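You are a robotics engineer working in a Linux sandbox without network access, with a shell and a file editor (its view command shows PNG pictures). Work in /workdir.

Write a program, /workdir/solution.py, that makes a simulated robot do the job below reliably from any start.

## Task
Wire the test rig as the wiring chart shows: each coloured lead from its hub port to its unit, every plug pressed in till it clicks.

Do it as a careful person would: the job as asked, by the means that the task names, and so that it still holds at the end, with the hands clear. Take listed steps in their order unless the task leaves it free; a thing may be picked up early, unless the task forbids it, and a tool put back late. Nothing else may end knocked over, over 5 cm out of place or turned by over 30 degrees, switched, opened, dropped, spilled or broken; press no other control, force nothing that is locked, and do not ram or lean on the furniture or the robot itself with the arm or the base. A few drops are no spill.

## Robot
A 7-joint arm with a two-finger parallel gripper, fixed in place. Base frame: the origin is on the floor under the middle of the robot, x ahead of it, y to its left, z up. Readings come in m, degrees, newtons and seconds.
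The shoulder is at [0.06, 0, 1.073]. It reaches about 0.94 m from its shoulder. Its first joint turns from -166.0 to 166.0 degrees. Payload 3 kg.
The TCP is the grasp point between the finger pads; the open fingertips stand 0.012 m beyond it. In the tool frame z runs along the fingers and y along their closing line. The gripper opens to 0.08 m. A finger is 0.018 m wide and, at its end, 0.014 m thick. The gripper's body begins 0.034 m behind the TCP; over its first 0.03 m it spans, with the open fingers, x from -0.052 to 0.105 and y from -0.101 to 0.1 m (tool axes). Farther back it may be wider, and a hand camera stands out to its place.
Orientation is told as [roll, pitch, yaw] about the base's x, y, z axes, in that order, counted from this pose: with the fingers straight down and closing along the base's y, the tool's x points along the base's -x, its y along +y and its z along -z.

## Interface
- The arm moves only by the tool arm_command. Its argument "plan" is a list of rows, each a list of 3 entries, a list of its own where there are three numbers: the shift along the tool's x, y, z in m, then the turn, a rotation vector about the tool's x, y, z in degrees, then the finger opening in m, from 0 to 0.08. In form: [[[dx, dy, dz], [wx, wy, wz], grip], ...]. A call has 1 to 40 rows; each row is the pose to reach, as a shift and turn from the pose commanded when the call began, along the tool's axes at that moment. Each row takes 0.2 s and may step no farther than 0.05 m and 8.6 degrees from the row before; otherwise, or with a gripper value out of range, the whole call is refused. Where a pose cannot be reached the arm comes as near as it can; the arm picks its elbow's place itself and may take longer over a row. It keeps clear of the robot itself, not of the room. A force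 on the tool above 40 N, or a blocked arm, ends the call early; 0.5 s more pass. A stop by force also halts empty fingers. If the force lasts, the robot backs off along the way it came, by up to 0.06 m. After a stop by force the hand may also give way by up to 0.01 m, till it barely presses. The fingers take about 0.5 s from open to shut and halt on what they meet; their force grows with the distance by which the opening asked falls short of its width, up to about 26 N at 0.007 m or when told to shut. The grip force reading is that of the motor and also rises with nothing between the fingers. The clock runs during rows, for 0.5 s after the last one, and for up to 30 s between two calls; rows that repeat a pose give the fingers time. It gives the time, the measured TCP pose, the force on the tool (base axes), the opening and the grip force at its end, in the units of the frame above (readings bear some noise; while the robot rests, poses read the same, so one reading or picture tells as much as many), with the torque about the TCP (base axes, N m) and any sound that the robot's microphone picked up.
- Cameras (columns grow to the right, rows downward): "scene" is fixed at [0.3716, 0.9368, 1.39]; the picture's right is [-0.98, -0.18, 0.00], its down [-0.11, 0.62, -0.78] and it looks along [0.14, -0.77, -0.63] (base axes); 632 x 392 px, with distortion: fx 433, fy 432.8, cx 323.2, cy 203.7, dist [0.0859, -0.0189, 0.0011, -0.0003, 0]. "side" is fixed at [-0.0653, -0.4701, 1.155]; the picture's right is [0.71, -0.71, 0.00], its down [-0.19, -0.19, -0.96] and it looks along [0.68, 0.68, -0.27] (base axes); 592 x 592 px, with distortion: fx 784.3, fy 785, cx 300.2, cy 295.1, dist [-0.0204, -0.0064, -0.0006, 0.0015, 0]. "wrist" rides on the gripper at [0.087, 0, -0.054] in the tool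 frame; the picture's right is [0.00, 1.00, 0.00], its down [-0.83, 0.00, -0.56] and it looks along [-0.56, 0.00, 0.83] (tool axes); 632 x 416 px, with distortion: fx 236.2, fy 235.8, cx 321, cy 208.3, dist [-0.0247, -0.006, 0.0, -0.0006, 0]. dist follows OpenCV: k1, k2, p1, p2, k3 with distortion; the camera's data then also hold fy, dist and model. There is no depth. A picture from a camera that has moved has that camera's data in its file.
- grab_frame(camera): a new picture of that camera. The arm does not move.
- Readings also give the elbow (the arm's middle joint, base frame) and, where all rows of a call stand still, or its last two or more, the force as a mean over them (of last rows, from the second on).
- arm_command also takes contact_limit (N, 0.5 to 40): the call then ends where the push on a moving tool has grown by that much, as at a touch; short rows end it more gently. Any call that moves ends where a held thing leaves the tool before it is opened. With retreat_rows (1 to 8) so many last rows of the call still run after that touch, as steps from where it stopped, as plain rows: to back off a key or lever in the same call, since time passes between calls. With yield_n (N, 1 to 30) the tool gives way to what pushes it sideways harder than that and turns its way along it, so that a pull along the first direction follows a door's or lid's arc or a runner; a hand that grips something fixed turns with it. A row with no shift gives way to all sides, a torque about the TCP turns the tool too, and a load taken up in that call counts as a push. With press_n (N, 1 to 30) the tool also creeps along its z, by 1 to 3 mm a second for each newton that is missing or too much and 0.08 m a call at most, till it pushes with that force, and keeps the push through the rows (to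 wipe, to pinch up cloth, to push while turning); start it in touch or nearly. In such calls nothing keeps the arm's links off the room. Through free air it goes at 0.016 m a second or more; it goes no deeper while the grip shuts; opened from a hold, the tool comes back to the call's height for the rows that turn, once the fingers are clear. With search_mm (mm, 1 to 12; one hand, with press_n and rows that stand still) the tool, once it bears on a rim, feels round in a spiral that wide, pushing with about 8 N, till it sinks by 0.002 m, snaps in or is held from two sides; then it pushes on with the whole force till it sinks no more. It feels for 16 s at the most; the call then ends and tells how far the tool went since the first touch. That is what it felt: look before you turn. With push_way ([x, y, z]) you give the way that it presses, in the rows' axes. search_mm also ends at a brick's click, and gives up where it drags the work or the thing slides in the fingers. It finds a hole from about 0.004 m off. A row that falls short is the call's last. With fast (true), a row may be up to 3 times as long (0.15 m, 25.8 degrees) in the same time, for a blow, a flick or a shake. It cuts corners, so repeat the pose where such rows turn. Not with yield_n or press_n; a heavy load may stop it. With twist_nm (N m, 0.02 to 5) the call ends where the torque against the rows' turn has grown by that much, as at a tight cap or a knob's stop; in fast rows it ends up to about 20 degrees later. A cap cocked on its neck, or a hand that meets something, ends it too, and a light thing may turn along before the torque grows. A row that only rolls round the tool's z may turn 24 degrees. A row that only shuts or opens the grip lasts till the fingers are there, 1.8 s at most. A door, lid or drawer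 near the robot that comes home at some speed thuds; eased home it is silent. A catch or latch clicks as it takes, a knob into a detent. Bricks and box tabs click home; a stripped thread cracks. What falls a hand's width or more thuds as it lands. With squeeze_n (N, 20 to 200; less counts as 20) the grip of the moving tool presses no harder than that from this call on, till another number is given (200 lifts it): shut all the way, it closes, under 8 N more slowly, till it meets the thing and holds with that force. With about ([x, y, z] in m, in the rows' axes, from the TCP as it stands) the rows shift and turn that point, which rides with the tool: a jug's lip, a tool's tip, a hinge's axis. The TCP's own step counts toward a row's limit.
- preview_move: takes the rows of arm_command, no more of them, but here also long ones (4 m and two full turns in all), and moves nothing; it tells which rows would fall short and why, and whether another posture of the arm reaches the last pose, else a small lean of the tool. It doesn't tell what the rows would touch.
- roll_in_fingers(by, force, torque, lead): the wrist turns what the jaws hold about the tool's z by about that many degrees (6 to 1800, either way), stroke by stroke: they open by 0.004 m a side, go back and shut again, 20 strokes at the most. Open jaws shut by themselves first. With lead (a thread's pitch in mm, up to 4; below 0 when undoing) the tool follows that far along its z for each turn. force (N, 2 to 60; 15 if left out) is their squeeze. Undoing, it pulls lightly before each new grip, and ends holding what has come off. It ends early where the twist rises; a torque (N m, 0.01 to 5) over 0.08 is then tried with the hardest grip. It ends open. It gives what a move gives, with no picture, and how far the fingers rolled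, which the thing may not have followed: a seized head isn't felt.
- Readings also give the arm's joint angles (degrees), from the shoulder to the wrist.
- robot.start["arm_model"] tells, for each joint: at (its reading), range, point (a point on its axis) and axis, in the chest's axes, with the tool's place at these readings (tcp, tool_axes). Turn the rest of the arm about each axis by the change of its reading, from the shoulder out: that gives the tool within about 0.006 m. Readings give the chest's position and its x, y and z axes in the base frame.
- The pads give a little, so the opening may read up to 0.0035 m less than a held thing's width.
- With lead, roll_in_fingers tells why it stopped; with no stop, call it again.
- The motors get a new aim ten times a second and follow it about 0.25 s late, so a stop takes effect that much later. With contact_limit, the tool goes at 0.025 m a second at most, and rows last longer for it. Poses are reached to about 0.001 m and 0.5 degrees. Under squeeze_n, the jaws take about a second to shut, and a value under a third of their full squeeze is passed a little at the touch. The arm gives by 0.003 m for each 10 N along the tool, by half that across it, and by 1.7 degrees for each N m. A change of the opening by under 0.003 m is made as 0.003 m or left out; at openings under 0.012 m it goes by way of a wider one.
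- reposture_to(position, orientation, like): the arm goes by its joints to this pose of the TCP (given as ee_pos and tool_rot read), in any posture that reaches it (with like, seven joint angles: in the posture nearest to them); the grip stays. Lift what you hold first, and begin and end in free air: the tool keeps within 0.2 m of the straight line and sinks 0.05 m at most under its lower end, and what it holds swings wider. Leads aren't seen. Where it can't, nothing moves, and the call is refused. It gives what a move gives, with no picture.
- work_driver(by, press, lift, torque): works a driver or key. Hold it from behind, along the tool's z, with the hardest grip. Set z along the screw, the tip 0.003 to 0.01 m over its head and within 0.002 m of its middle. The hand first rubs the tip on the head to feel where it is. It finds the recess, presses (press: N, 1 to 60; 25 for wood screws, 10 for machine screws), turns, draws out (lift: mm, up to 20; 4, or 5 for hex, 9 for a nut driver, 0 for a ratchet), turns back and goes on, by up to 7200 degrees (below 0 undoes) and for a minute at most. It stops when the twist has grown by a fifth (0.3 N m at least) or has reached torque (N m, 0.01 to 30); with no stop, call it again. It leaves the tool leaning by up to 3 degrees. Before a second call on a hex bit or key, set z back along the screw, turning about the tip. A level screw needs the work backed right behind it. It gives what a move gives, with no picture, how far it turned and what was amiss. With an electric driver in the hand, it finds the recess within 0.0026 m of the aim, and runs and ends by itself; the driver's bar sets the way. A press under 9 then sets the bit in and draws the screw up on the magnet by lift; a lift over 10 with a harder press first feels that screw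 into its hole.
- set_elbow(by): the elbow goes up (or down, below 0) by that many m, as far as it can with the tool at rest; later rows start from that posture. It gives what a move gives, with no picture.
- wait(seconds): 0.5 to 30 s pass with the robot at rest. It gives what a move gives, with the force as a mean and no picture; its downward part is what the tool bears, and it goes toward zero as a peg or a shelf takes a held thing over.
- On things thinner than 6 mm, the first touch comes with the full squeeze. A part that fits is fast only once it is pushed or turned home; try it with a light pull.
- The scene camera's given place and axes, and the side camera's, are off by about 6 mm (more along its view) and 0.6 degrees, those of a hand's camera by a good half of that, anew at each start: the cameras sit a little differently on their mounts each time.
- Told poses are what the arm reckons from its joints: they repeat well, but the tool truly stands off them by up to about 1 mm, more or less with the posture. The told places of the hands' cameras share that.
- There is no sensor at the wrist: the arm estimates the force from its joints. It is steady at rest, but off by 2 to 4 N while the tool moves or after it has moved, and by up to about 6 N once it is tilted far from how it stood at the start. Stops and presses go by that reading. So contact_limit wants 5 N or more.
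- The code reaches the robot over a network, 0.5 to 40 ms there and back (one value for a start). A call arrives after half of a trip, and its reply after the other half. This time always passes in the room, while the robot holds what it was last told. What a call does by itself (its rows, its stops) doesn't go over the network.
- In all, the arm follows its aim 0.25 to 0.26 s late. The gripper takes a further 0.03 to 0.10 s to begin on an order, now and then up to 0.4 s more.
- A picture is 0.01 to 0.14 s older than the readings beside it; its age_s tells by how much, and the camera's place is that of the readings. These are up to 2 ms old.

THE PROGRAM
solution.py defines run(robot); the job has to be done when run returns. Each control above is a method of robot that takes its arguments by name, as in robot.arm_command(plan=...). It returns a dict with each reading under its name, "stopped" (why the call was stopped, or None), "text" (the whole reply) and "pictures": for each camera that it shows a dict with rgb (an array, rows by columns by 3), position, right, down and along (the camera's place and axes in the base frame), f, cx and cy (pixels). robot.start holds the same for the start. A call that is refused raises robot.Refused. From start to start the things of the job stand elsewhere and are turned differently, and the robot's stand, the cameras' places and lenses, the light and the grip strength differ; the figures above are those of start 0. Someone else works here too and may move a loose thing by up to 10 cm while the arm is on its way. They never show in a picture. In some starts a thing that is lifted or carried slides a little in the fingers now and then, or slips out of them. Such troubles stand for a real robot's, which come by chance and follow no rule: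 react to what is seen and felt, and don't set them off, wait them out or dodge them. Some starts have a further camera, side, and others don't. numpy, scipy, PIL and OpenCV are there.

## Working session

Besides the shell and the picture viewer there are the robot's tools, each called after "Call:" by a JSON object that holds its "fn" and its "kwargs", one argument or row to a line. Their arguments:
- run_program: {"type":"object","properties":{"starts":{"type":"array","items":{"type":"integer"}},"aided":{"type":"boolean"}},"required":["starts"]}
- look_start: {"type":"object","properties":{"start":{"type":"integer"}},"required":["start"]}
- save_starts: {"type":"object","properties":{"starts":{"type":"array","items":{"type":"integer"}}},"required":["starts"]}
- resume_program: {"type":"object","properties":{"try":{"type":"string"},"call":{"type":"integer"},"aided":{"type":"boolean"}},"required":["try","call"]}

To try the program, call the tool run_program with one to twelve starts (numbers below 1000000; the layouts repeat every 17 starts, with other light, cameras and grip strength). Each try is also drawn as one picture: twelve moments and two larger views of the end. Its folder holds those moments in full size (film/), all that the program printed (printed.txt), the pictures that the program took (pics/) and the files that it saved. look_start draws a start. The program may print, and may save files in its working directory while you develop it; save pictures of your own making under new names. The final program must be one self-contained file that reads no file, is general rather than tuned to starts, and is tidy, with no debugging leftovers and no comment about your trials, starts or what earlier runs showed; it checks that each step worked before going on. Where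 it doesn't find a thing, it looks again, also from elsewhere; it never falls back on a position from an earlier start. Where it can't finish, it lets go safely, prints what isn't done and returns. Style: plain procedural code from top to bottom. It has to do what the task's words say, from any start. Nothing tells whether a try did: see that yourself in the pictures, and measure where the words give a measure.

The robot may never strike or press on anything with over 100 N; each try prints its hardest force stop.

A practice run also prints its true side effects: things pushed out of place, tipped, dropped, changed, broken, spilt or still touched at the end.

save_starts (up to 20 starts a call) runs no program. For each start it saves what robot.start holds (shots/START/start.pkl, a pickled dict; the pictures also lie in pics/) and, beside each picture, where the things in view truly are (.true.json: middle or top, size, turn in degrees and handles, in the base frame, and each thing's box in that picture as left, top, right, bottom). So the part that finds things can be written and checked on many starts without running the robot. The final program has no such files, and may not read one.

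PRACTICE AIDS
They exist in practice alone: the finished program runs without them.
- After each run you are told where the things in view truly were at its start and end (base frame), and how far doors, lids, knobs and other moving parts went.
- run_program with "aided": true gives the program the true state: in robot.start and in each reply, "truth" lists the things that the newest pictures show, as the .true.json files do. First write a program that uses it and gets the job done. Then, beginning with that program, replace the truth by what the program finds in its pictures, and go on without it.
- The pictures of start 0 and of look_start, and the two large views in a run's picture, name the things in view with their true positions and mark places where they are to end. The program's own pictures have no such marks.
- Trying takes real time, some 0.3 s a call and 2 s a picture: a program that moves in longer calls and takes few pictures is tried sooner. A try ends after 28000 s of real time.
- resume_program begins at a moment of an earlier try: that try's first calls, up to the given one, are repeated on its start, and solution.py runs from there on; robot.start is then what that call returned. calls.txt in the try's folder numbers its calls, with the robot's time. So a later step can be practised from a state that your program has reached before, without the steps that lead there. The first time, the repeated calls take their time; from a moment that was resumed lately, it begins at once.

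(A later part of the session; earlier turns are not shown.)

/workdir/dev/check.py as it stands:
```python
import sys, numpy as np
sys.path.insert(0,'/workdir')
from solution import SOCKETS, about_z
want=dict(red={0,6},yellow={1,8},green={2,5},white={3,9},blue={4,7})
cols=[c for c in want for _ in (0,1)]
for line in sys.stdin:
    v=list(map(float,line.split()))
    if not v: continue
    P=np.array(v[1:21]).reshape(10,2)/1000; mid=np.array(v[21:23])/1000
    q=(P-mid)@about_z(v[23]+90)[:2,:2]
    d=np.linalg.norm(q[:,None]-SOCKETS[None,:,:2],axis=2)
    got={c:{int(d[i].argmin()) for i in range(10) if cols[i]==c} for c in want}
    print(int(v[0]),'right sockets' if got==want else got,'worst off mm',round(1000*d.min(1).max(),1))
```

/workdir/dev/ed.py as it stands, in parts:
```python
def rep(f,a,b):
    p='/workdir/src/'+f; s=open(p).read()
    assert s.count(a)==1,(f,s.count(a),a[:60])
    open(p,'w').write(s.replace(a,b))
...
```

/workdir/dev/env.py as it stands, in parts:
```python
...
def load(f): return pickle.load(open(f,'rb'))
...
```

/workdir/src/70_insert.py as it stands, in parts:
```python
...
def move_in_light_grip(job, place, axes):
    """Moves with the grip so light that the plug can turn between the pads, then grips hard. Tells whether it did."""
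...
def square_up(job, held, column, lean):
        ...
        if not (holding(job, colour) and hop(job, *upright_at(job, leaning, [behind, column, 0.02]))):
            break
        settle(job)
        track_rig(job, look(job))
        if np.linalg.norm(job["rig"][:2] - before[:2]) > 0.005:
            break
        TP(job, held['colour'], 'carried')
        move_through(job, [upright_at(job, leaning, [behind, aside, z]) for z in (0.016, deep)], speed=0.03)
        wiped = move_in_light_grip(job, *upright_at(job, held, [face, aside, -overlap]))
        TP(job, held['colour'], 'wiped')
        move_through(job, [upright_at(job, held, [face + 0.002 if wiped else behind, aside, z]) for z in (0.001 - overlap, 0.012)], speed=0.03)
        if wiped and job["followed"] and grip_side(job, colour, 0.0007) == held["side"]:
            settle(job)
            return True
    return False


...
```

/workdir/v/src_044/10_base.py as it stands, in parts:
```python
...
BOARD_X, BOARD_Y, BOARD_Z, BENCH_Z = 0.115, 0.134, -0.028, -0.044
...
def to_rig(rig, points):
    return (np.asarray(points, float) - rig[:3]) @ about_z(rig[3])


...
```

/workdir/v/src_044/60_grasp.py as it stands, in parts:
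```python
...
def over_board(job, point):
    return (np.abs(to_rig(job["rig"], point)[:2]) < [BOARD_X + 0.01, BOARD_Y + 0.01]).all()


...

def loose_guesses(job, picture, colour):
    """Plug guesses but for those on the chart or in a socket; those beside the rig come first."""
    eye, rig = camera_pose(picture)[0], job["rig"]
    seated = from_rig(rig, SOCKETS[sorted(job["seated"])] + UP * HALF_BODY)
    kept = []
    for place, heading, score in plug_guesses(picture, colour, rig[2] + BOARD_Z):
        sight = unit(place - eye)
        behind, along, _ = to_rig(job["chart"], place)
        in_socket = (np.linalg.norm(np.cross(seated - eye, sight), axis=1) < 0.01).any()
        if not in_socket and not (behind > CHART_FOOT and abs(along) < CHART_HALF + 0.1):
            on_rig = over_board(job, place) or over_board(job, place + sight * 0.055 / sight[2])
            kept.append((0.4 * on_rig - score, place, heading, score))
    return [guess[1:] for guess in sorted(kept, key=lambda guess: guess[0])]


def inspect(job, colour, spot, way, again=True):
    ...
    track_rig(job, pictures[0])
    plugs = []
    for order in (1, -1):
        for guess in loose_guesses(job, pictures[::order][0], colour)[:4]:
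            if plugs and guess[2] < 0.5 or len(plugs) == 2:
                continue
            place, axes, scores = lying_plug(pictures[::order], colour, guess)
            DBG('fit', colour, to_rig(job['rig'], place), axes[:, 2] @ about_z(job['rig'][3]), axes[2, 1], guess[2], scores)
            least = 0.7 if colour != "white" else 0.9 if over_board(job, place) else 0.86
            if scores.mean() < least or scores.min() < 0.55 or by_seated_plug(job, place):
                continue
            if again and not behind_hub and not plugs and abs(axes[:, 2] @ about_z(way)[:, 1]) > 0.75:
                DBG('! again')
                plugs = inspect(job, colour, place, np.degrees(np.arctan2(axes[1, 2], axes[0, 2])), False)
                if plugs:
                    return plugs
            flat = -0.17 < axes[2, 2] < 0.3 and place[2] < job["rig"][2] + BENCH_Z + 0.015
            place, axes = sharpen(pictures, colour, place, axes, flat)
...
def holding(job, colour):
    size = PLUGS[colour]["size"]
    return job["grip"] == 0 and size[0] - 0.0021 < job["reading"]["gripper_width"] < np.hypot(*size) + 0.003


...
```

```bash
cd /workdir && for r in 501 505; do grep -B5 "NOT FOLLOWED" runs/045_start$r/log.txt | sed -E 's/ q \[.*\]//' | grep -B5 -E "NOT FOLLOWED.*(40|above|exceed)" | cut -c1-150; done | head -24; cat > /tmp/f.py <<'EOF'
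exec(open('/workdir/dev/env.py').read())
import re
res=[]
for r in sorted(glob.glob('/workdir/runs/03[359]*')+glob.glob('/workdir/runs/04[3-6]*')):
    last=None
    for l in open(r+'/log.txt'):
        if l.startswith('   pic'): last=l.split()[1]
        if l.startswith('fit'):
            c=l.split()[1]; v=list(map(float,re.findall(r'-?\d+\.?\d*(?:e-?\d+)?',l)))
            s=np.array(v[-2:])
            if c!='white' and 0.58<s.mean()<0.7 and s.min()>=0.55 and abs(v[2]-BENCH_Z-0.008)<0.005:
                d=load(f'{r}/{last}.pkl')
                T=[np.linalg.norm(to_rig(d['job']['rig'],t['centre'])-v[:3]) for t in d['truth'] or [] if t['name']==c+' plug']
                res.append((bool(T) and min(T)<0.006,round(s.mean(),2),c))
print('true',sorted(float(x[1]) for x in res if x[0])); print('false',sorted((float(x[1]),x[2][0]) for x in res if not x[0]))
EOF
python3 /tmp/f.py
```

```text
! drag 0.03 None
! drag 0.07 112
   . 240.7 [-0.1187  0.0479  0.0367] [0.1, 0.1, -4.6] F [0.2 1.1 1. ] w 0.0699 0.0 
   . 244.0 [-0.1186  0.0474 -0.0132] [0.0, 0.1, -4.6] F [0.5 0.2 2.4] w 0.0699 0.1 
   . 244.7 [-0.1189  0.0476 -0.0132] [0.0, -0.1, -4.7] F [-0.7 -1.1  7.2] w 0.0616 0.0 
NOT FOLLOWED stopped in row 1: the force on the tool passed its limit at 40 N (the readings are from after the stop); the commanded pose is now the me
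! INJECT wipe
   . 398.9 [-0.0437  0.1122  0.0266] [0.0, -28.2, -10.1] F [-3.1 -0.9  0.3] w 0.0354 0.0 
   . 400.0 [-0.043   0.1127  0.0297] [0.1, -28.3, -10.1] F [-2.3 -1.5  3.5] w 0.0055 23.9 
   . 401.7 [-0.0431  0.1126  0.0299] [0.0, -28.2, -10.0] F [-2.7 -1.1 -0.3] w 0.006 4.3 
   . 404.1 [-0.0653  0.1122  0.0291] [0.0, -28.3, -10.2] F [-4.3  1.3 -2. ] w 0.0039 0.1 
NOT FOLLOWED stopped in row 9: the force on the tool passed its limit at 40 N (the readings are from after the stop); the commanded pose is now the me
--
   . 1632.3 [ 0.0189 -0.1081  0.0159] [0.2, -28.2, 20.2] F [-2.4 -0.5 15.7] w 0.0104 24.0 
   true rocked white rig [ 0.0262 -0.1035  0.0141] tool [-0.0067  0.0004  0.0056] yaw -59 tilt 1
   . 1633.3 [ 0.0188 -0.1081  0.0158] [0.3, -28.4, 20.2] F [-4.9 -1.7 21.4] w 0.0104 24.5 
lean 0.0104 depth 21.9 [-4.9 -1.7 21.4] [ 0.32 -0.32 -0.23] set()
   . 1635.1 [ 0.0183 -0.1091  0.0163] [0.7, -29.3, 19.7] F [-3.2  0.1  2.6] w 0.0104 24.0 
NOT FOLLOWED stopped in row 5: the force on the tool passed its limit at 40 N (the readings are from after the stop); the commanded pose is now the me
true [0.59, 0.59, 0.62, 0.62, 0.63, 0.63, 0.63, 0.63, 0.63, 0.63, 0.63, 0.63, 0.63, 0.64, 0.64, 0.64, 0.64, 0.64, 0.65, 0.65, 0.65, 0.65, 0.65, 0.65, 0.65, 0.65, 0.65, 0.66, 0.66, 0.66, 0.66, 0.66, 0.66, 0.66, 0.66, 0.67, 0.67, 0.67, 0.67, 0.67, 0.67, 0.67, 0.67, 0.67, 0.67, 0.67, 0.68, 0.68, 0.68, 0.68, 0.68, 0.68, 0.69, 0.69, 0.69, 0.69, 0.69, 0.69, 0.69, 0.69, 0.7, 0.7, 0.7]
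false [(0.59, 'r'), (0.63, 'r'), (0.65, 'y'), (0.67, 'y')]
```

```bash
cd /workdir && cat > /tmp/e.py <<'EOF'
exec(open('/workdir/dev/ed.py').read())
rep('60_grasp.py','''            least = 0.7 if colour != "white" else 0.9 if over_board(job, place) else 0.86
            if scores.mean() < least or''','''            if scores.mean() < least_score(job, colour, place) or''')
rep('60_grasp.py','''def loose_guesses(job''','''def least_score(job, colour, place):
    """The score from which a fit counts as a plug: more for white, which print resembles, and less if it rests on the bench."""
    if colour == "white":
        return 0.9 if over_board(job, place) else 0.86
    return 0.62 if 0.003 < place[2] - job["rig"][2] - BENCH_Z < 0.013 else 0.7


def loose_guesses(job''')
rep('70_insert.py','wiped = move_in_light_grip(','wiped = holding(job, colour) and move_in_light_grip(')
EOF
python3 /tmp/e.py; cp -r src v/src_047; python3 dev/final.py; python3 dev/flakes.py; cp solution.py v/final_047.py; python3 -c "print([s%17 for s in range(60010,60034)])"
```

```text
1510 lines; longest 143
unused set()
to_pixels undefined set() unused set() shadows {'y', 'x'}
level_grid undefined set() unused set() shadows {'x', 'y', 'z'}
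box_corners undefined set() unused set() shadows {'z', 'y', 'x'}
rig_guesses undefined set() unused set() shadows {'y', 'x'}
pad_edges undefined set() unused set() shadows {'y', 'z'}
calibrate undefined set() unused set() shadows {'x'}
fit_marks undefined set() unused set() shadows {'x'}
outline undefined set() unused set() shadows {'z'}
sharpen undefined set() unused set() shadows {'x'}
read_chart undefined set() unused set() shadows {'z'}
skyline undefined set() unused set() shadows {'y', 'x'}
over_rig undefined set() unused set() shadows {'x', 'y', 'z'}
bring_end undefined set() unused set() shadows {'z', 'y', 'x'}
tip_on_edge undefined set() unused set() shadows {'z'}
square_up undefined set() unused set() shadows {'z'}
put_down undefined set() unused set() shadows {'y'}
draw_off_rig undefined set() unused set() shadows {'y'}
drag_clear undefined set() unused set() shadows {'y'}
take_loose_plug undefined set() unused set() shadows {'y'}
[0, 1, 2, 3, 4, 5, 6, 7, 8, 9, 10, 11, 12, 13, 14, 15, 16, 0, 1, 2, 3, 4, 5, 6]
```

Call:
{"fn": "run_program", "kwargs": {
  "starts": [60010,60011,60012,60013,60014,60015,60016,60017,60018,60019,60020,60021]
}}

```text
start 60010: the program ran to its end; ended at 560 s after 368 calls; force stops 0; side effects: none; picture: runs/047_start60010/film.png
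truly, at the start (base frame, m): red lead middle [0.624, 0.113, 0.757]; red plug middle [0.638, 0.215, 0.76], turned -176.0 degrees; red plug middle [0.595, 0.212, 0.76], turned -176.0 degrees; yellow lead middle [0.379, 0.096, 0.757]; yellow plug middle [0.393, 0.199, 0.76], turned -176.0 degrees; yellow plug middle [0.349, 0.195, 0.76], turned -176.0 degrees; green lead middle [0.706, 0.119, 0.757]; green plug middle [0.72, 0.223, 0.76], turned -176.0 degrees; green plug middle [0.676, 0.219, 0.76], turned -176.0 degrees; white lead middle [0.46, 0.101, 0.757]; white plug middle [0.475, 0.205, 0.76], turned -176.0 degrees; white plug middle [0.431, 0.202, 0.76], turned -176.0 degrees; blue lead middle [0.542, 0.108, 0.757]; blue plug middle [0.557, 0.209, 0.759], turned -176.0 degrees; blue plug middle [0.513, 0.205, 0.759], turned -176.0 degrees; leads tray middle [0.54, 0.131, 0.77], turned -176.0 degrees
truly, at the end (base frame, m): red lead middle [0.558, 0.543, 0.826]; red plug middle [0.502, 0.579, 0.807], turned 158.0 degrees; red plug middle [0.583, 0.493, 0.806], turned -110.0 degrees; yellow lead middle [0.544, 0.449, 0.832]; yellow plug middle [0.547, 0.396, 0.805], turned -111.0 degrees; yellow plug middle [0.485, 0.53, 0.805], turned 69.0 degrees; green lead middle [0.543, 0.555, 0.821]; green plug middle [0.466, 0.482, 0.805], turned -110.0 degrees; green plug middle [0.602, 0.542, 0.805], turned -110.0 degrees; white lead middle [0.537, 0.404, 0.835]; white plug middle [0.529, 0.347, 0.805], turned -81.0 degrees; white plug middle [0.448, 0.433, 0.805], turned 24.0 degrees; blue lead middle [0.53, 0.399, 0.823]; blue plug middle [0.428, 0.385, 0.807], turned 69.0 degrees; blue plug middle [0.565, 0.444, 0.807], turned -111.0 degrees; test rig middle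 [0.539, 0.454, 0.785], turned -111.0 degrees

start 60011: the program ran to its end; ended at 632 s after 424 calls; force stops 0; side effects: none; picture: runs/047_start60011/film.png
truly, at the start (base frame, m): red lead middle [0.758, -0.008, 0.757]; red plug middle [0.781, 0.092, 0.76], turned 179.0 degrees; red plug middle [0.737, 0.093, 0.76], turned 179.0 degrees; yellow lead middle [0.512, -0.004, 0.757]; yellow plug middle [0.536, 0.097, 0.76], turned 179.0 degrees; yellow plug middle [0.491, 0.097, 0.76], turned 179.0 degrees; green lead middle [0.84, -0.009, 0.757]; green plug middle [0.863, 0.093, 0.76], turned 179.0 degrees; green plug middle [0.819, 0.093, 0.76], turned 179.0 degrees; white lead middle [0.594, -0.006, 0.757]; white plug middle [0.617, 0.096, 0.76], turned 179.0 degrees; white plug middle [0.573, 0.097, 0.76], turned 179.0 degrees; blue lead middle [0.676, -0.006, 0.757]; blue plug middle [0.699, 0.093, 0.759], turned 179.0 degrees; blue plug middle [0.655, 0.093, 0.759], turned 179.0 degrees; leads tray middle [0.677, 0.017, 0.77], turned 179.0 degrees
truly, at the end (base frame, m): red lead middle [0.676, 0.405, 0.843]; red plug middle [0.577, 0.42, 0.807], turned 168.0 degrees; red plug middle [0.688, 0.377, 0.806], turned -85.0 degrees; yellow lead middle [0.671, 0.319, 0.832]; yellow plug middle [0.696, 0.274, 0.805], turned -85.0 degrees; yellow plug middle [0.582, 0.369, 0.805], turned 94.0 degrees; green lead middle [0.652, 0.393, 0.823]; green plug middle [0.586, 0.317, 0.805], turned 95.0 degrees; green plug middle [0.684, 0.429, 0.805], turned -85.0 degrees; white lead middle [0.672, 0.255, 0.834]; white plug middle [0.701, 0.221, 0.804], turned -56.0 degrees; white plug middle [0.591, 0.265, 0.804], turned 50.0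 degrees; blue lead middle [0.68, 0.265, 0.824]; blue plug middle [0.594, 0.213, 0.808], turned 95.0 degrees; blue plug middle [0.692, 0.325, 0.807], turned -85.0 degrees; test rig middle [0.664, 0.323, 0.785], turned -85.0 degrees

start 60012: the program ran to its end; ended at 626 s after 410 calls; force stops 0; side effects: none; picture: runs/047_start60012/film.png
truly, at the start (base frame, m): red lead middle [0.772, 0.024, 0.757]; red plug middle [0.791, 0.124, 0.76], turned -179.0 degrees; red plug middle [0.748, 0.123, 0.76], turned -179.0 degrees; yellow lead middle [0.526, 0.018, 0.757]; yellow plug middle [0.546, 0.12, 0.76], turned -179.0 degrees; yellow plug middle [0.502, 0.119, 0.76], turned -179.0 degrees; green lead middle [0.854, 0.026, 0.757]; green plug middle [0.873, 0.128, 0.76], turned -179.0 degrees; green plug middle [0.829, 0.127, 0.76], turned -179.0 degrees; white lead middle [0.608, 0.02, 0.757]; white plug middle [0.627, 0.123, 0.76], turned -179.0 degrees; white plug middle [0.584, 0.122, 0.76], turned -179.0 degrees; blue lead middle [0.69, 0.022, 0.757]; blue plug middle [0.71, 0.122, 0.759], turned -179.0 degrees; blue plug middle [0.666, 0.121, 0.759], turned -179.0 degrees; test rig middle [0.669, 0.339, 0.785], turned -77.0 degrees
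truly, at the end (base frame, m): red lead middle [0.65, 0.416, 0.833]; red plug middle [0.568, 0.422, 0.807], turned 102.0 degrees; red plug middle [0.684, 0.396, 0.806], turned -75.0 degrees; yellow lead middle [0.671, 0.344, 0.845]; yellow plug middle [0.708, 0.295, 0.804], turned -77.0 degrees; yellow plug middle [0.581, 0.372, 0.805], turned 104.0 degrees; green lead middle [0.672, 0.397, 0.826]; green plug middle [0.593, 0.32, 0.805], turned 104.0 degrees; green plug middle [0.672, 0.447, 0.805], turned -76.0 degrees; white lead middle [0.7, 0.297, 0.844]; white plug middle [0.721, 0.244, 0.805], turned -46.0 degrees; white plug middle [0.606, 0.27, 0.804], turned 104.0 degrees; blue lead middle [0.651, 0.314, 0.82]; blue plug middle [0.616, 0.22, 0.808], turned -76.0 degrees; blue plug middle [0.696, 0.345, 0.807], turned -75.0 degrees; test rig middle [0.669, 0.339, 0.785], turned -77.0 degrees

start 60013: the program ran to its end; ended at 564 s after 370 calls; force stops 0; side effects: none; picture: runs/047_start60013/film.png
truly, at the start (base frame, m): red lead middle [0.658, 0.077, 0.757]; red plug middle [0.679, 0.178, 0.76], turned -180.0 degrees; red plug middle [0.635, 0.178, 0.76], turned -180.0 degrees; yellow lead middle [0.412, 0.077, 0.757]; yellow plug middle [0.433, 0.178, 0.76], turned -180.0 degrees; yellow plug middle [0.389, 0.178, 0.76], turned -180.0 degrees; green lead middle [0.74, 0.078, 0.757]; green plug middle [0.761, 0.18, 0.76], turned -180.0 degrees; green plug middle [0.717, 0.18, 0.76], turned -180.0 degrees; white lead middle [0.494, 0.076, 0.757]; white plug middle [0.515, 0.179, 0.76], turned -180.0 degrees; white plug middle [0.471, 0.179, 0.76], turned -180.0 degrees; blue lead middle [0.576, 0.077, 0.757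]; blue plug middle [0.597, 0.177, 0.759], turned -180.0 degrees; blue plug middle [0.553, 0.177, 0.759], turned -180.0 degrees; leads tray middle [0.576, 0.101, 0.77], turned -180.0 degrees
truly, at the end (base frame, m): red lead middle [0.569, 0.469, 0.835]; red plug middle [0.5, 0.505, 0.807], turned 168.0 degrees; red plug middle [0.595, 0.434, 0.806], turned -100.0 degrees; yellow lead middle [0.564, 0.382, 0.829]; yellow plug middle [0.577, 0.332, 0.804], turned -100.0 degrees; yellow plug middle [0.492, 0.454, 0.805], turned 79.0 degrees; green lead middle [0.558, 0.478, 0.811]; green plug middle [0.482, 0.402, 0.805], turned -100.0 degrees; green plug middle [0.605, 0.486, 0.805], turned -100.0 degrees; white lead middle [0.561, 0.333, 0.832]; white plug middle [0.568, 0.281, 0.804], turned -70.0 degrees; white plug middle [0.473, 0.351, 0.804], turned 35.0 degrees; blue lead middle [0.564, 0.336, 0.827]; blue plug middle [0.462, 0.3, 0.807], turned 80.0 degrees; blue plug middle [0.586, 0.384, 0.806], turned -100.0 degrees; test rig middle [0.559, 0.389, 0.785], turned -100.0 degrees

start 60014: the program ran to its end; ended at 651 s after 427 calls; force stops 0; side effects: none; picture: runs/047_start60014/film.png
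truly, at the start (base frame, m): red lead middle [0.607, 0.146, 0.757]; red plug middle [0.623, 0.248, 0.76], turned -177.0 degrees; red plug middle [0.579, 0.245, 0.76], turned -177.0 degrees; yellow lead middle [0.361, 0.133, 0.757]; yellow plug middle [0.377, 0.235, 0.76], turned -177.0 degrees; yellow plug middle [0.334, 0.233, 0.76], turned -177.0 degrees; green lead middle [0.689, 0.151, 0.757]; green plug middle [0.705, 0.254, 0.76], turned -177.0 degrees; green plug middle [0.661, 0.252, 0.76], turned -177.0 degrees; white lead middle [0.443, 0.137, 0.757]; white plug middle [0.459, 0.24, 0.76], turned -177.0 degrees; white plug middle [0.415, 0.238, 0.76], turned -177.0 degrees; blue lead middle [0.525, 0.142, 0.757]; blue plug middle [0.541, 0.243, 0.759], turned -177.0 degrees; blue plug middle [0.497, 0.24, 0.759], turned -177.0 degrees; test rig middle [0.542, 0.494, 0.785], turned -101.0 degrees
truly, at the end (base frame, m): red lead middle [0.551, 0.579, 0.831]; red plug middle [0.484, 0.612, 0.807], turned 167.0 degrees; red plug middle [0.579, 0.54, 0.806], turned -99.0 degrees; yellow lead middle [0.539, 0.485, 0.833]; yellow plug middle [0.559, 0.438, 0.805], turned -101.0 degrees; yellow plug middle [0.475, 0.561, 0.805], turned 79.0 degrees; green lead middle [0.557, 0.518, 0.82]; green plug middle [0.465, 0.51, 0.805], turned 79.0 degrees; green plug middle [0.589, 0.591, 0.805], turned -101.0 degrees; white lead middle [0.552, 0.428, 0.835]; white plug middle [0.549, 0.387, 0.804], turned -71.0 degrees; white plug middle [0.456, 0.458, 0.804], turned 78.0 degrees; blue lead middle [0.543, 0.444, 0.821]; blue plug middle [0.444, 0.407, 0.807], turned 79.0 degrees; blue plug middle [0.569, 0.489, 0.807], turned -100.0 degrees; test rig middle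 [0.542, 0.494, 0.785], turned -101.0 degrees

start 60015: the program ran to its end; ended at 666 s after 435 calls; force stops 0; side effects: none; picture: runs/047_start60015/film.png
truly, at the start (base frame, m): red lead middle [0.671, 0.007, 0.757]; red plug middle [0.689, 0.108, 0.76], turned -178.0 degrees; red plug middle [0.645, 0.106, 0.76], turned -178.0 degrees; yellow lead middle [0.425, -0.002, 0.757]; yellow plug middle [0.443, 0.1, 0.76], turned -178.0 degrees; yellow plug middle [0.399, 0.098, 0.76], turned -178.0 degrees; green lead middle [0.753, 0.01, 0.757]; green plug middle [0.771, 0.113, 0.76], turned -178.0 degrees; green plug middle [0.727, 0.111, 0.76], turned -178.0 degrees; white lead middle [0.507, 0.0, 0.757]; white plug middle [0.525, 0.104, 0.76], turned -178.0 degrees; white plug middle [0.481, 0.102, 0.76], turned -178.0 degrees; blue lead middle [0.589, 0.004, 0.757]; blue plug middle [0.607, 0.104, 0.759], turned -178.0 degrees; blue plug middle [0.563, 0.103, 0.759], turned -178.0 degrees; leads tray middle [0.588, 0.027, 0.77], turned -178.0 degrees
truly, at the end (base frame, m): red lead middle [0.579, 0.41, 0.838]; red plug middle [0.505, 0.442, 0.807], turned 172.0 degrees; red plug middle [0.606, 0.379, 0.806], turned -95.0 degrees; yellow lead middle [0.579, 0.323, 0.828]; yellow plug middle [0.595, 0.276, 0.805], turned -96.0 degrees; yellow plug middle [0.5, 0.39, 0.805], turned 84.0 degrees; green lead middle [0.562, 0.42, 0.81]; green plug middle [0.495, 0.339, 0.805], turned -95.0 degrees; green plug middle [0.611, 0.431, 0.805], turned -95.0 degrees; white lead middle [0.584, 0.278, 0.832]; white plug middle [0.59, 0.224, 0.804], turned -65.0 degrees; white plug middle [0.491, 0.286, 0.804], turned 39.0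 degrees; blue lead middle [0.585, 0.279, 0.827]; blue plug middle [0.484, 0.235, 0.807], turned 84.0 degrees; blue plug middle [0.601, 0.328, 0.807], turned -95.0 degrees; test rig middle [0.573, 0.33, 0.785], turned -96.0 degrees

start 60016: the program ran to its end; ended at 580 s after 381 calls; force stops 0; side effects: none; picture: runs/047_start60016/film.png
truly, at the start (base frame, m): red lead middle [0.656, 0.143, 0.757]; red plug middle [0.683, 0.242, 0.76], turned 178.0 degrees; red plug middle [0.639, 0.244, 0.76], turned 178.0 degrees; yellow lead middle [0.411, 0.154, 0.757]; yellow plug middle [0.437, 0.254, 0.76], turned 178.0 degrees; yellow plug middle [0.393, 0.256, 0.76], turned 178.0 degrees; green lead middle [0.739, 0.139, 0.757]; green plug middle [0.765, 0.24, 0.76], turned 178.0 degrees; green plug middle [0.721, 0.242, 0.76], turned 178.0 degrees; white lead middle [0.493, 0.15, 0.757]; white plug middle [0.519, 0.251, 0.76], turned 178.0 degrees; white plug middle [0.475, 0.253, 0.76], turned 178.0 degrees; blue lead middle [0.574, 0.147, 0.757]; blue plug middle [0.601, 0.245, 0.759], turned 178.0 degrees; blue plug middle [0.557, 0.247, 0.759], turned 178.0 degrees
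truly, at the end (base frame, m): red lead middle [0.561, 0.55, 0.832]; red plug middle [0.492, 0.569, 0.807], turned 178.0 degrees; red plug middle [0.597, 0.514, 0.806], turned -90.0 degrees; yellow lead middle [0.575, 0.458, 0.829]; yellow plug middle [0.595, 0.41, 0.805], turned -91.0 degrees; yellow plug middle [0.492, 0.516, 0.805], turned 89.0 degrees; green lead middle [0.583, 0.52, 0.828]; green plug middle [0.49, 0.464, 0.805], turned 89.0 degrees; green plug middle [0.599, 0.566, 0.805], turned -91.0 degrees; white lead middle [0.586, 0.414, 0.839]; white plug middle [0.594, 0.358, 0.804], turned -60.0 degrees; white plug middle [0.489, 0.412, 0.804], turned 89.0 degrees; blue lead middle [0.579, 0.408, 0.825]; blue plug middle [0.487, 0.36, 0.807], turned 89.0 degrees; blue plug middle [0.597, 0.462, 0.807], turned -91.0 degrees; test rig middle [0.569, 0.463, 0.785], turned -91.0 degrees

start 60017: the program ran to its end; ended at 712 s after 491 calls; force stops 0; side effects: none; picture: runs/047_start60017/film.png
truly, at the start (base frame, m): red lead middle [0.62, -0.386, 0.757]; red plug middle [0.705, -0.328, 0.76], turned 136.0 degrees; red plug middle [0.673, -0.298, 0.76], turned 136.0 degrees; yellow lead middle [0.442, -0.216, 0.757]; yellow plug middle [0.528, -0.158, 0.76], turned 136.0 degrees; yellow plug middle [0.496, -0.127, 0.76], turned 136.0 degrees; green lead middle [0.68, -0.442, 0.757]; green plug middle [0.766, -0.384, 0.76], turned 136.0 degrees; green plug middle [0.734, -0.353, 0.76], turned 136.0 degrees; white lead middle [0.501, -0.273, 0.757]; white plug middle [0.588, -0.214, 0.76], turned 136.0 degrees; white plug middle [0.556, -0.184, 0.76], turned 136.0 degrees; blue lead middle [0.561, -0.329, 0.757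]; blue plug middle [0.646, -0.272, 0.759], turned 136.0 degrees; blue plug middle [0.614, -0.242, 0.759], turned 136.0 degrees
truly, at the end (base frame, m): red lead middle [0.849, -0.028, 0.832]; red plug middle [0.771, 0.022, 0.807], turned 75.0 degrees; red plug middle [0.857, -0.061, 0.806], turned -107.0 degrees; yellow lead middle [0.818, -0.111, 0.831]; yellow plug middle [0.825, -0.16, 0.805], turned -108.0 degrees; yellow plug middle [0.756, -0.029, 0.805], turned 72.0 degrees; green lead middle [0.848, -0.056, 0.825]; green plug middle [0.74, -0.078, 0.805], turned 72.0 degrees; green plug middle [0.873, -0.011, 0.805], turned -107.0 degrees; white lead middle [0.785, -0.2, 0.822]; white plug middle [0.809, -0.209, 0.804], turned -79.0 degrees; white plug middle [0.724, -0.127, 0.804], turned -18.0 degrees; blue lead middle [0.781, -0.111, 0.818]; blue plug middle [0.707, -0.178, 0.807], turned -108.0 degrees; blue plug middle [0.841, -0.11, 0.807], turned -106.0 degrees; test rig middle [0.814, -0.102, 0.785], turned -108.0 degrees

start 60018: the program ran to its end; ended at 739 s after 468 calls; force stops 0; side effects: none; picture: runs/047_start60018/film.png
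truly, at the start (base frame, m): red lead middle [0.709, 0.17, 0.757]; red plug middle [0.738, 0.269, 0.76], turned 176.0 degrees; red plug middle [0.695, 0.272, 0.76], turned 176.0 degrees; yellow lead middle [0.464, 0.188, 0.757]; yellow plug middle [0.493, 0.288, 0.76], turned 176.0 degrees; yellow plug middle [0.449, 0.291, 0.76], turned 176.0 degrees; green lead middle [0.791, 0.165, 0.757]; green plug middle [0.82, 0.265, 0.76], turned 176.0 degrees; green plug middle [0.776, 0.268, 0.76], turned 176.0 degrees; white lead middle [0.546, 0.182, 0.757]; white plug middle [0.575, 0.282, 0.76], turned 176.0 degrees; white plug middle [0.531, 0.286, 0.76], turned 176.0 degrees; blue lead middle [0.628, 0.176, 0.757]; blue plug middle [0.657, 0.274, 0.759], turned 176.0 degrees; blue plug middle [0.613, 0.277, 0.759], turned 176.0 degrees; leads tray middle [0.629, 0.2, 0.77], turned 176.0 degrees
truly, at the end (base frame, m): red lead middle [0.627, 0.574, 0.831]; red plug middle [0.545, 0.606, 0.807], turned 173.0 degrees; red plug middle [0.646, 0.545, 0.806], turned -94.0 degrees; yellow lead middle [0.622, 0.492, 0.832]; yellow plug middle [0.638, 0.442, 0.804], turned -95.0 degrees; yellow plug middle [0.541, 0.554, 0.805], turned 85.0 degrees; green lead middle [0.588, 0.593, 0.82]; green plug middle [0.536, 0.502, 0.805], turned -94.0 degrees; green plug middle [0.651, 0.597, 0.805], turned -94.0 degrees; white lead middle [0.629, 0.448, 0.841]; white plug middle [0.634, 0.39, 0.804], turned -65.0 degrees; white plug middle [0.533, 0.45, 0.804], turned 85.0 degrees; blue lead middle [0.62, 0.444, 0.822]; blue plug middle [0.527, 0.398, 0.807], turned 85.0 degrees; blue plug middle [0.642, 0.494, 0.807], turned -94.0 degrees; test rig middle [0.615, 0.496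, 0.785], turned -95.0 degrees

start 60019: the program ran to its end; ended at 759 s after 480 calls; force stops 0; side effects: none; picture: runs/047_start60019/film.png
truly, at the start (base frame, m): red lead middle [0.769, 0.047, 0.757]; red plug middle [0.797, 0.146, 0.76], turned 176.0 degrees; red plug middle [0.753, 0.148, 0.76], turned 177.0 degrees; yellow lead middle [0.524, 0.063, 0.757]; yellow plug middle [0.552, 0.163, 0.76], turned 177.0 degrees; yellow plug middle [0.508, 0.165, 0.76], turned 176.0 degrees; green lead middle [0.851, 0.042, 0.757]; green plug middle [0.879, 0.143, 0.76], turned 177.0 degrees; green plug middle [0.835, 0.145, 0.76], turned 176.0 degrees; white lead middle [0.605, 0.057, 0.757]; white plug middle [0.634, 0.158, 0.76], turned 176.0 degrees; white plug middle [0.59, 0.161, 0.76], turned 177.0 degrees; blue lead middle [0.687, 0.052, 0.757]; blue plug middle [0.715, 0.151, 0.759], turned 177.0 degrees; blue plug middle [0.671, 0.153, 0.759], turned 176.0 degrees; leads tray middle [0.689, 0.076, 0.77], turned 177.0 degrees
truly, at the end (base frame, m): red lead middle [0.643, 0.464, 0.822]; red plug middle [0.572, 0.472, 0.807], turned 128.0 degrees; red plug middle [0.686, 0.44, 0.806], turned -77.0 degrees; yellow lead middle [0.674, 0.384, 0.843]; yellow plug middle [0.706, 0.338, 0.805], turned -79.0 degrees; yellow plug middle [0.582, 0.42, 0.804], turned 101.0 degrees; green lead middle [0.676, 0.413, 0.821]; green plug middle [0.591, 0.37, 0.805], turned 101.0 degrees; green plug middle [0.677, 0.491, 0.805], turned -78.0 degrees; white lead middle [0.7, 0.336, 0.84]; white plug middle [0.716, 0.287, 0.804], turned -49.0 degrees; white plug middle [0.602, 0.318, 0.804], turned 101.0 degrees; blue lead middle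 [0.688, 0.338, 0.821]; blue plug middle [0.611, 0.267, 0.807], turned 101.0 degrees; blue plug middle [0.696, 0.389, 0.807], turned -77.0 degrees; test rig middle [0.669, 0.384, 0.785], turned -79.0 degrees

start 60020: the program ran to its end; ended at 606 s after 408 calls; force stops 0; side effects: none; picture: runs/047_start60020/film.png
truly, at the start (base frame, m): red lead middle [0.753, 0.127, 0.757]; red plug middle [0.774, 0.228, 0.76], turned -179.0 degrees; red plug middle [0.73, 0.227, 0.76], turned -179.0 degrees; yellow lead middle [0.507, 0.123, 0.757]; yellow plug middle [0.528, 0.225, 0.76], turned -179.0 degrees; yellow plug middle [0.484, 0.224, 0.76], turned -179.0 degrees; green lead middle [0.835, 0.129, 0.757]; green plug middle [0.855, 0.231, 0.76], turned -179.0 degrees; green plug middle [0.811, 0.23, 0.76], turned -179.0 degrees; white lead middle [0.589, 0.124, 0.757]; white plug middle [0.609, 0.227, 0.76], turned -179.0 degrees; white plug middle [0.566, 0.226, 0.76], turned -179.0 degrees; blue lead middle [0.671, 0.126, 0.757]; blue plug middle [0.692, 0.226, 0.759], turned -179.0 degrees; blue plug middle [0.648, 0.225, 0.759], turned -179.0 degrees; leads tray middle [0.671, 0.149, 0.77], turned -179.0 degrees
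truly, at the end (base frame, m): red lead middle [0.67, 0.522, 0.836]; red plug middle [0.6, 0.545, 0.807], turned 175.0 degrees; red plug middle [0.703, 0.486, 0.807], turned -93.0 degrees; yellow lead middle [0.678, 0.433, 0.832]; yellow plug middle [0.696, 0.383, 0.805], turned -94.0 degrees; yellow plug middle [0.598, 0.493, 0.805], turned 86.0 degrees; green lead middle [0.647, 0.535, 0.821]; green plug middle [0.594, 0.441, 0.805], turned -93.0 degrees; green plug middle [0.707, 0.538, 0.805], turned -93.0 degrees; white lead middle [0.687, 0.39, 0.848]; white plug middle [0.693, 0.33, 0.804], turned -63.0 degrees; white plug middle [0.591, 0.389, 0.804], turned 66.0 degrees; blue lead middle [0.68, 0.379, 0.822]; blue plug middle [0.586, 0.337, 0.808], turned 86.0 degrees; blue plug middle [0.7, 0.434, 0.807], turned -93.0 degrees; test rig middle [0.672, 0.436, 0.785], turned -94.0 degrees

start 60021: the program ran to its end; ended at 709 s after 471 calls; force stops 0; side effects: none; picture: runs/047_start60021/film.png
truly, at the start (base frame, m): red lead middle [0.76, 0.093, 0.757]; red plug middle [0.782, 0.193, 0.76], turned 180.0 degrees; red plug middle [0.738, 0.194, 0.76], turned 180.0 degrees; yellow lead middle [0.514, 0.095, 0.757]; yellow plug middle [0.536, 0.196, 0.76], turned 180.0 degrees; yellow plug middle [0.492, 0.197, 0.76], turned 180.0 degrees; green lead middle [0.842, 0.093, 0.757]; green plug middle [0.864, 0.195, 0.76], turned 180.0 degrees; green plug middle [0.82, 0.195, 0.76], turned 180.0 degrees; white lead middle [0.596, 0.094, 0.757]; white plug middle [0.618, 0.197, 0.76], turned 180.0 degrees; white plug middle [0.574, 0.197, 0.76], turned 180.0 degrees; blue lead middle [0.678, 0.094, 0.757]; blue plug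 middle [0.7, 0.194, 0.759], turned 180.0 degrees; blue plug middle [0.656, 0.194, 0.759], turned 180.0 degrees
truly, at the end (base frame, m): red lead middle [0.667, 0.507, 0.83]; red plug middle [0.587, 0.527, 0.807], turned 112.0 degrees; red plug middle [0.698, 0.484, 0.806], turned -83.0 degrees; yellow lead middle [0.682, 0.424, 0.83]; yellow plug middle [0.707, 0.381, 0.805], turned -85.0 degrees; yellow plug middle [0.593, 0.475, 0.805], turned 95.0 degrees; green lead middle [0.632, 0.524, 0.823]; green plug middle [0.597, 0.423, 0.805], turned -84.0 degrees; green plug middle [0.693, 0.536, 0.805], turned -84.0 degrees; white lead middle [0.698, 0.386, 0.842]; white plug middle [0.712, 0.329, 0.804], turned -54.0 degrees; white plug middle [0.602, 0.371, 0.804], turned 95.0 degrees; blue lead middle [0.69, 0.378, 0.822]; blue plug middle [0.605, 0.319, 0.807], turned 95.0 degrees; blue plug middle [0.703, 0.433, 0.807], turned -84.0 degrees; test rig middle [0.675, 0.43, 0.785], turned -85.0 degrees
```

Call:
{"fn": "run_program", "kwargs": {
  "starts": [60022,60023,60024,60025,60026]
}}

```text
start 60022: the program ran to its end; ended at 600 s after 401 calls; force stops 0; side effects: none; picture: runs/048_start60022/film.png
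truly, at the start (base frame, m): red lead middle [0.709, 0.041, 0.757]; red plug middle [0.729, 0.142, 0.76], turned -179.0 degrees; red plug middle [0.685, 0.141, 0.76], turned -179.0 degrees; yellow lead middle [0.463, 0.037, 0.757]; yellow plug middle [0.483, 0.139, 0.76], turned -179.0 degrees; yellow plug middle [0.439, 0.138, 0.76], turned -179.0 degrees; green lead middle [0.791, 0.042, 0.757]; green plug middle [0.811, 0.145, 0.76], turned -179.0 degrees; green plug middle [0.767, 0.144, 0.76], turned -179.0 degrees; white lead middle [0.545, 0.038, 0.757]; white plug middle [0.565, 0.141, 0.76], turned -179.0 degrees; white plug middle [0.521, 0.14, 0.76], turned -179.0 degrees; blue lead middle [0.626, 0.04, 0.757]; blue plug middle [0.647, 0.14, 0.759], turned -179.0 degrees; blue plug middle [0.603, 0.139, 0.759], turned -179.0 degrees; leads tray middle [0.626, 0.063, 0.77], turned -179.0 degrees
truly, at the end (base frame, m): red lead middle [0.642, 0.443, 0.831]; red plug middle [0.571, 0.477, 0.807], turned 165.0 degrees; red plug middle [0.667, 0.407, 0.806], turned -100.0 degrees; yellow lead middle [0.637, 0.357, 0.83]; yellow plug middle [0.65, 0.305, 0.805], turned -100.0 degrees; yellow plug middle [0.563, 0.425, 0.805], turned 80.0 degrees; green lead middle [0.653, 0.414, 0.827]; green plug middle [0.554, 0.373, 0.805], turned 81.0 degrees; green plug middle [0.676, 0.459, 0.805], turned -100.0 degrees; white lead middle [0.638, 0.308, 0.833]; white plug middle [0.642, 0.253, 0.804], turned -70.0 degrees; white plug middle [0.546, 0.322, 0.804], turned 40.0 degrees; blue lead middle [0.633, 0.307, 0.821]; blue plug middle [0.536, 0.271, 0.808], turned 80.0 degrees; blue plug middle [0.659, 0.356, 0.807], turned -99.0 degrees; test rig middle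 [0.631, 0.361, 0.785], turned -100.0 degrees

start 60023: the program ran to its end; ended at 612 s after 405 calls; force stops 0; side effects: none; picture: runs/048_start60023/film.png
truly, at the start (base frame, m): red lead middle [0.621, 0.134, 0.757]; red plug middle [0.646, 0.233, 0.76], turned 178.0 degrees; red plug middle [0.602, 0.235, 0.76], turned 178.0 degrees; yellow lead middle [0.375, 0.142, 0.757]; yellow plug middle [0.401, 0.243, 0.76], turned 178.0 degrees; yellow plug middle [0.357, 0.244, 0.76], turned 178.0 degrees; green lead middle [0.703, 0.131, 0.757]; green plug middle [0.728, 0.232, 0.76], turned 178.0 degrees; green plug middle [0.684, 0.234, 0.76], turned 178.0 degrees; white lead middle [0.457, 0.139, 0.757]; white plug middle [0.482, 0.241, 0.76], turned 178.0 degrees; white plug middle [0.439, 0.242, 0.76], turned 178.0 degrees; blue lead middle [0.539, 0.137, 0.757]; blue plug middle [0.564, 0.236, 0.759], turned 178.0 degrees; blue plug middle [0.52, 0.237, 0.759], turned 178.0 degrees; leads tray middle [0.54, 0.16, 0.77], turned 178.0 degrees
truly, at the end (base frame, m): red lead middle [0.493, 0.558, 0.834]; red plug middle [0.417, 0.543, 0.807], turned 138.0 degrees; red plug middle [0.536, 0.549, 0.806], turned -60.0 degrees; yellow lead middle [0.528, 0.441, 0.829]; yellow plug middle [0.586, 0.458, 0.805], turned -61.0 degrees; yellow plug middle [0.443, 0.498, 0.805], turned -61.0 degrees; green lead middle [0.52, 0.541, 0.825]; green plug middle [0.468, 0.452, 0.805], turned 119.0 degrees; green plug middle [0.511, 0.595, 0.805], turned -61.0 degrees; white lead middle [0.578, 0.453, 0.835]; white plug middle [0.612, 0.413, 0.804], turned -31.0 degrees; white plug middle [0.494, 0.407, 0.805], turned 120.0 degrees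; blue lead middle [0.579, 0.449, 0.826]; blue plug middle [0.518, 0.361, 0.807], turned 119.0 degrees; blue plug middle [0.561, 0.504, 0.807], turned -61.0 degrees; test rig middle [0.537, 0.49, 0.785], turned -61.0 degrees

start 60024: the program ran to its end; ended at 592 s after 400 calls; force stops 0; side effects: none; picture: runs/048_start60024/film.png
truly, at the start (base frame, m): red lead middle [0.761, 0.103, 0.757]; red plug middle [0.775, 0.205, 0.76], turned -175.0 degrees; red plug middle [0.731, 0.201, 0.76], turned -175.0 degrees; yellow lead middle [0.516, 0.082, 0.757]; yellow plug middle [0.529, 0.185, 0.76], turned -175.0 degrees; yellow plug middle [0.485, 0.181, 0.76], turned -175.0 degrees; green lead middle [0.843, 0.11, 0.757]; green plug middle [0.856, 0.214, 0.76], turned -175.0 degrees; green plug middle [0.812, 0.21, 0.76], turned -175.0 degrees; white lead middle [0.598, 0.089, 0.757]; white plug middle [0.611, 0.193, 0.76], turned -175.0 degrees; white plug middle [0.567, 0.189, 0.76], turned -175.0 degrees; blue lead middle [0.679, 0.096, 0.757]; blue plug middle [0.693, 0.197, 0.759], turned -175.0 degrees; blue plug middle [0.649, 0.194, 0.759], turned -175.0 degrees; leads tray middle [0.678, 0.119, 0.77], turned -175.0 degrees
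truly, at the end (base frame, m): red lead middle [0.685, 0.511, 0.832]; red plug middle [0.605, 0.528, 0.807], turned 110.0 degrees; red plug middle [0.717, 0.488, 0.806], turned -82.0 degrees; yellow lead middle [0.702, 0.429, 0.829]; yellow plug middle [0.728, 0.385, 0.805], turned -84.0 degrees; yellow plug middle [0.612, 0.476, 0.805], turned 96.0 degrees; green lead middle [0.704, 0.489, 0.826]; green plug middle [0.617, 0.424, 0.805], turned 97.0 degrees; green plug middle [0.711, 0.54, 0.805], turned -83.0 degrees; white lead middle [0.707, 0.364, 0.848]; white plug middle [0.734, 0.333, 0.804], turned -54.0 degrees; white plug middle [0.623, 0.373, 0.804], turned 176.0 degrees; blue lead middle [0.71, 0.383, 0.823]; blue plug middle [0.628, 0.321, 0.807], turned 96.0 degrees; blue plug middle [0.723, 0.436, 0.807], turned -83.0 degrees; test rig middle [0.695, 0.433, 0.785], turned -84.0 degrees

start 60025: the program ran to its end; ended at 580 s after 400 calls; force stops 0; side effects: none; picture: runs/048_start60025/film.png
truly, at the start (base frame, m): red lead middle [0.708, 0.067, 0.757]; red plug middle [0.732, 0.167, 0.76], turned 179.0 degrees; red plug middle [0.688, 0.167, 0.76], turned 179.0 degrees; yellow lead middle [0.462, 0.071, 0.757]; yellow plug middle [0.486, 0.172, 0.76], turned 179.0 degrees; yellow plug middle [0.442, 0.173, 0.76], turned 179.0 degrees; green lead middle [0.79, 0.066, 0.757]; green plug middle [0.814, 0.167, 0.76], turned 179.0 degrees; green plug middle [0.77, 0.168, 0.76], turned 179.0 degrees; white lead middle [0.544, 0.069, 0.757]; white plug middle [0.568, 0.172, 0.76], turned 179.0 degrees; white plug middle [0.524, 0.172, 0.76], turned 179.0 degrees; blue lead middle [0.626, 0.068, 0.757]; blue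 plug middle [0.65, 0.168, 0.759], turned 179.0 degrees; blue plug middle [0.606, 0.168, 0.759], turned 179.0 degrees
truly, at the end (base frame, m): red lead middle [0.699, 0.477, 0.842]; red plug middle [0.618, 0.54, 0.807], turned 155.0 degrees; red plug middle [0.694, 0.449, 0.806], turned -114.0 degrees; yellow lead middle [0.651, 0.408, 0.844]; yellow plug middle [0.651, 0.354, 0.805], turned -115.0 degrees; yellow plug middle [0.597, 0.493, 0.805], turned 65.0 degrees; green lead middle [0.673, 0.453, 0.824]; green plug middle [0.575, 0.445, 0.805], turned 66.0 degrees; green plug middle [0.716, 0.496, 0.805], turned -114.0 degrees; white lead middle [0.645, 0.36, 0.841]; white plug middle [0.629, 0.307, 0.804], turned -84.0 degrees; white plug middle [0.555, 0.398, 0.804], turned 70.0 degrees; blue lead middle [0.634, 0.36, 0.822]; blue plug middle [0.532, 0.351, 0.808], turned 66.0 degrees; blue plug middle [0.672, 0.401, 0.807], turned -114.0 degrees; test rig middle [0.647, 0.413, 0.785], turned -114.0 degrees

start 60026: the program ran to its end; ended at 630 s after 422 calls; force stops 0; side effects: none; picture: runs/048_start60026/film.png
truly, at the start (base frame, m): red lead middle [0.764, 0.015, 0.757]; red plug middle [0.785, 0.116, 0.76], turned -179.0 degrees; red plug middle [0.741, 0.115, 0.76], turned -179.0 degrees; yellow lead middle [0.519, 0.012, 0.757]; yellow plug middle [0.539, 0.114, 0.76], turned -179.0 degrees; yellow plug middle [0.495, 0.114, 0.76], turned -179.0 degrees; green lead middle [0.847, 0.017, 0.757]; green plug middle [0.867, 0.119, 0.76], turned -179.0 degrees; green plug middle [0.823, 0.118, 0.76], turned -179.0 degrees; white lead middle [0.601, 0.013, 0.757]; white plug middle [0.621, 0.116, 0.76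], turned -179.0 degrees; white plug middle [0.577, 0.115, 0.76], turned -179.0 degrees; blue lead middle [0.682, 0.015, 0.757]; blue plug middle [0.703, 0.115, 0.759], turned -179.0 degrees; blue plug middle [0.659, 0.114, 0.759], turned -179.0 degrees
truly, at the end (base frame, m): red lead middle [0.676, 0.426, 0.834]; red plug middle [0.599, 0.439, 0.807], turned 123.0 degrees; red plug middle [0.713, 0.405, 0.806], turned -79.0 degrees; yellow lead middle [0.7, 0.347, 0.845]; yellow plug middle [0.73, 0.303, 0.805], turned -81.0 degrees; yellow plug middle [0.609, 0.388, 0.805], turned 100.0 degrees; green lead middle [0.702, 0.406, 0.826]; green plug middle [0.617, 0.336, 0.805], turned 100.0 degrees; green plug middle [0.705, 0.457, 0.805], turned -80.0 degrees; white lead middle [0.721, 0.306, 0.845]; white plug middle [0.739, 0.251, 0.804], turned -50.0 degrees; white plug middle [0.626, 0.285, 0.804], turned 100.0 degrees; blue lead middle [0.676, 0.327, 0.821]; blue plug middle [0.634, 0.234, 0.807], turned -80.0 degrees; blue plug middle [0.722, 0.354, 0.807], turned -79.0 degrees; test rig middle [0.694, 0.349, 0.785], turned -80.0 degrees
```

```bash
cd /workdir && python3 dev/check.py <<'EOF'
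60010 502 579 583 493 547 396 485 530 466 482 602 542 529 347 448 433 428 385 565 444 539 454 -111
60011 577 420 688 377 696 274 582 369 586 317 684 429 701 221 591 265 594 213 692 325 664 323 -85
60012 568 422 684 396 708 295 581 372 593 320 672 447 721 244 606 270 616 220 696 345 669 339 -77
60013 500 505 595 434 577 332 492 454 482 402 605 486 568 281 473 351 462 300 586 384 559 389 -100
60014 484 612 579 540 559 438 475 561 465 510 589 591 549 387 456 458 444 407 569 489 542 494 -101
60015 505 442 606 379 595 276 500 390 495 339 611 431 590 224 491 286 484 235 601 328 573 330 -96
60016 492 569 597 514 595 410 492 516 490 464 599 566 594 358 489 412 487 360 597 462 569 463 -91
60017 771 22 857 -61 825 -160 756 -29 740 -78 873 -11 809 -209 724 -127 707 -178 841 -110 814 -102 -108
60018 545 606 646 545 638 442 541 554 536 502 651 597 634 390 533 450 527 398 642 494 615 496 -95
60019 572 472 686 440 706 338 582 420 591 370 677 491 716 287 602 318 611 267 696 389 669 384 -79
60020 600 545 703 486 696 383 598 493 594 441 707 538 693 330 591 389 586 337 700 434 672 436 -94
60021 587 527 698 484 707 381 593 475 597 423 693 536 712 329 602 371 605 319 703 433 675 430 -85
EOF
rm -rf __pycache__
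```

```text
60010 right sockets worst off mm 2.1
60011 right sockets worst off mm 2.2
60012 right sockets worst off mm 2.3
60013 right sockets worst off mm 1.8
60014 right sockets worst off mm 1.5
60015 right sockets worst off mm 2.1
60016 right sockets worst off mm 1.3
60017 right sockets worst off mm 1.5
60018 right sockets worst off mm 1.6
60019 right sockets worst off mm 1.4
60020 right sockets worst off mm 1.6
60021 right sockets worst off mm 1.3
```

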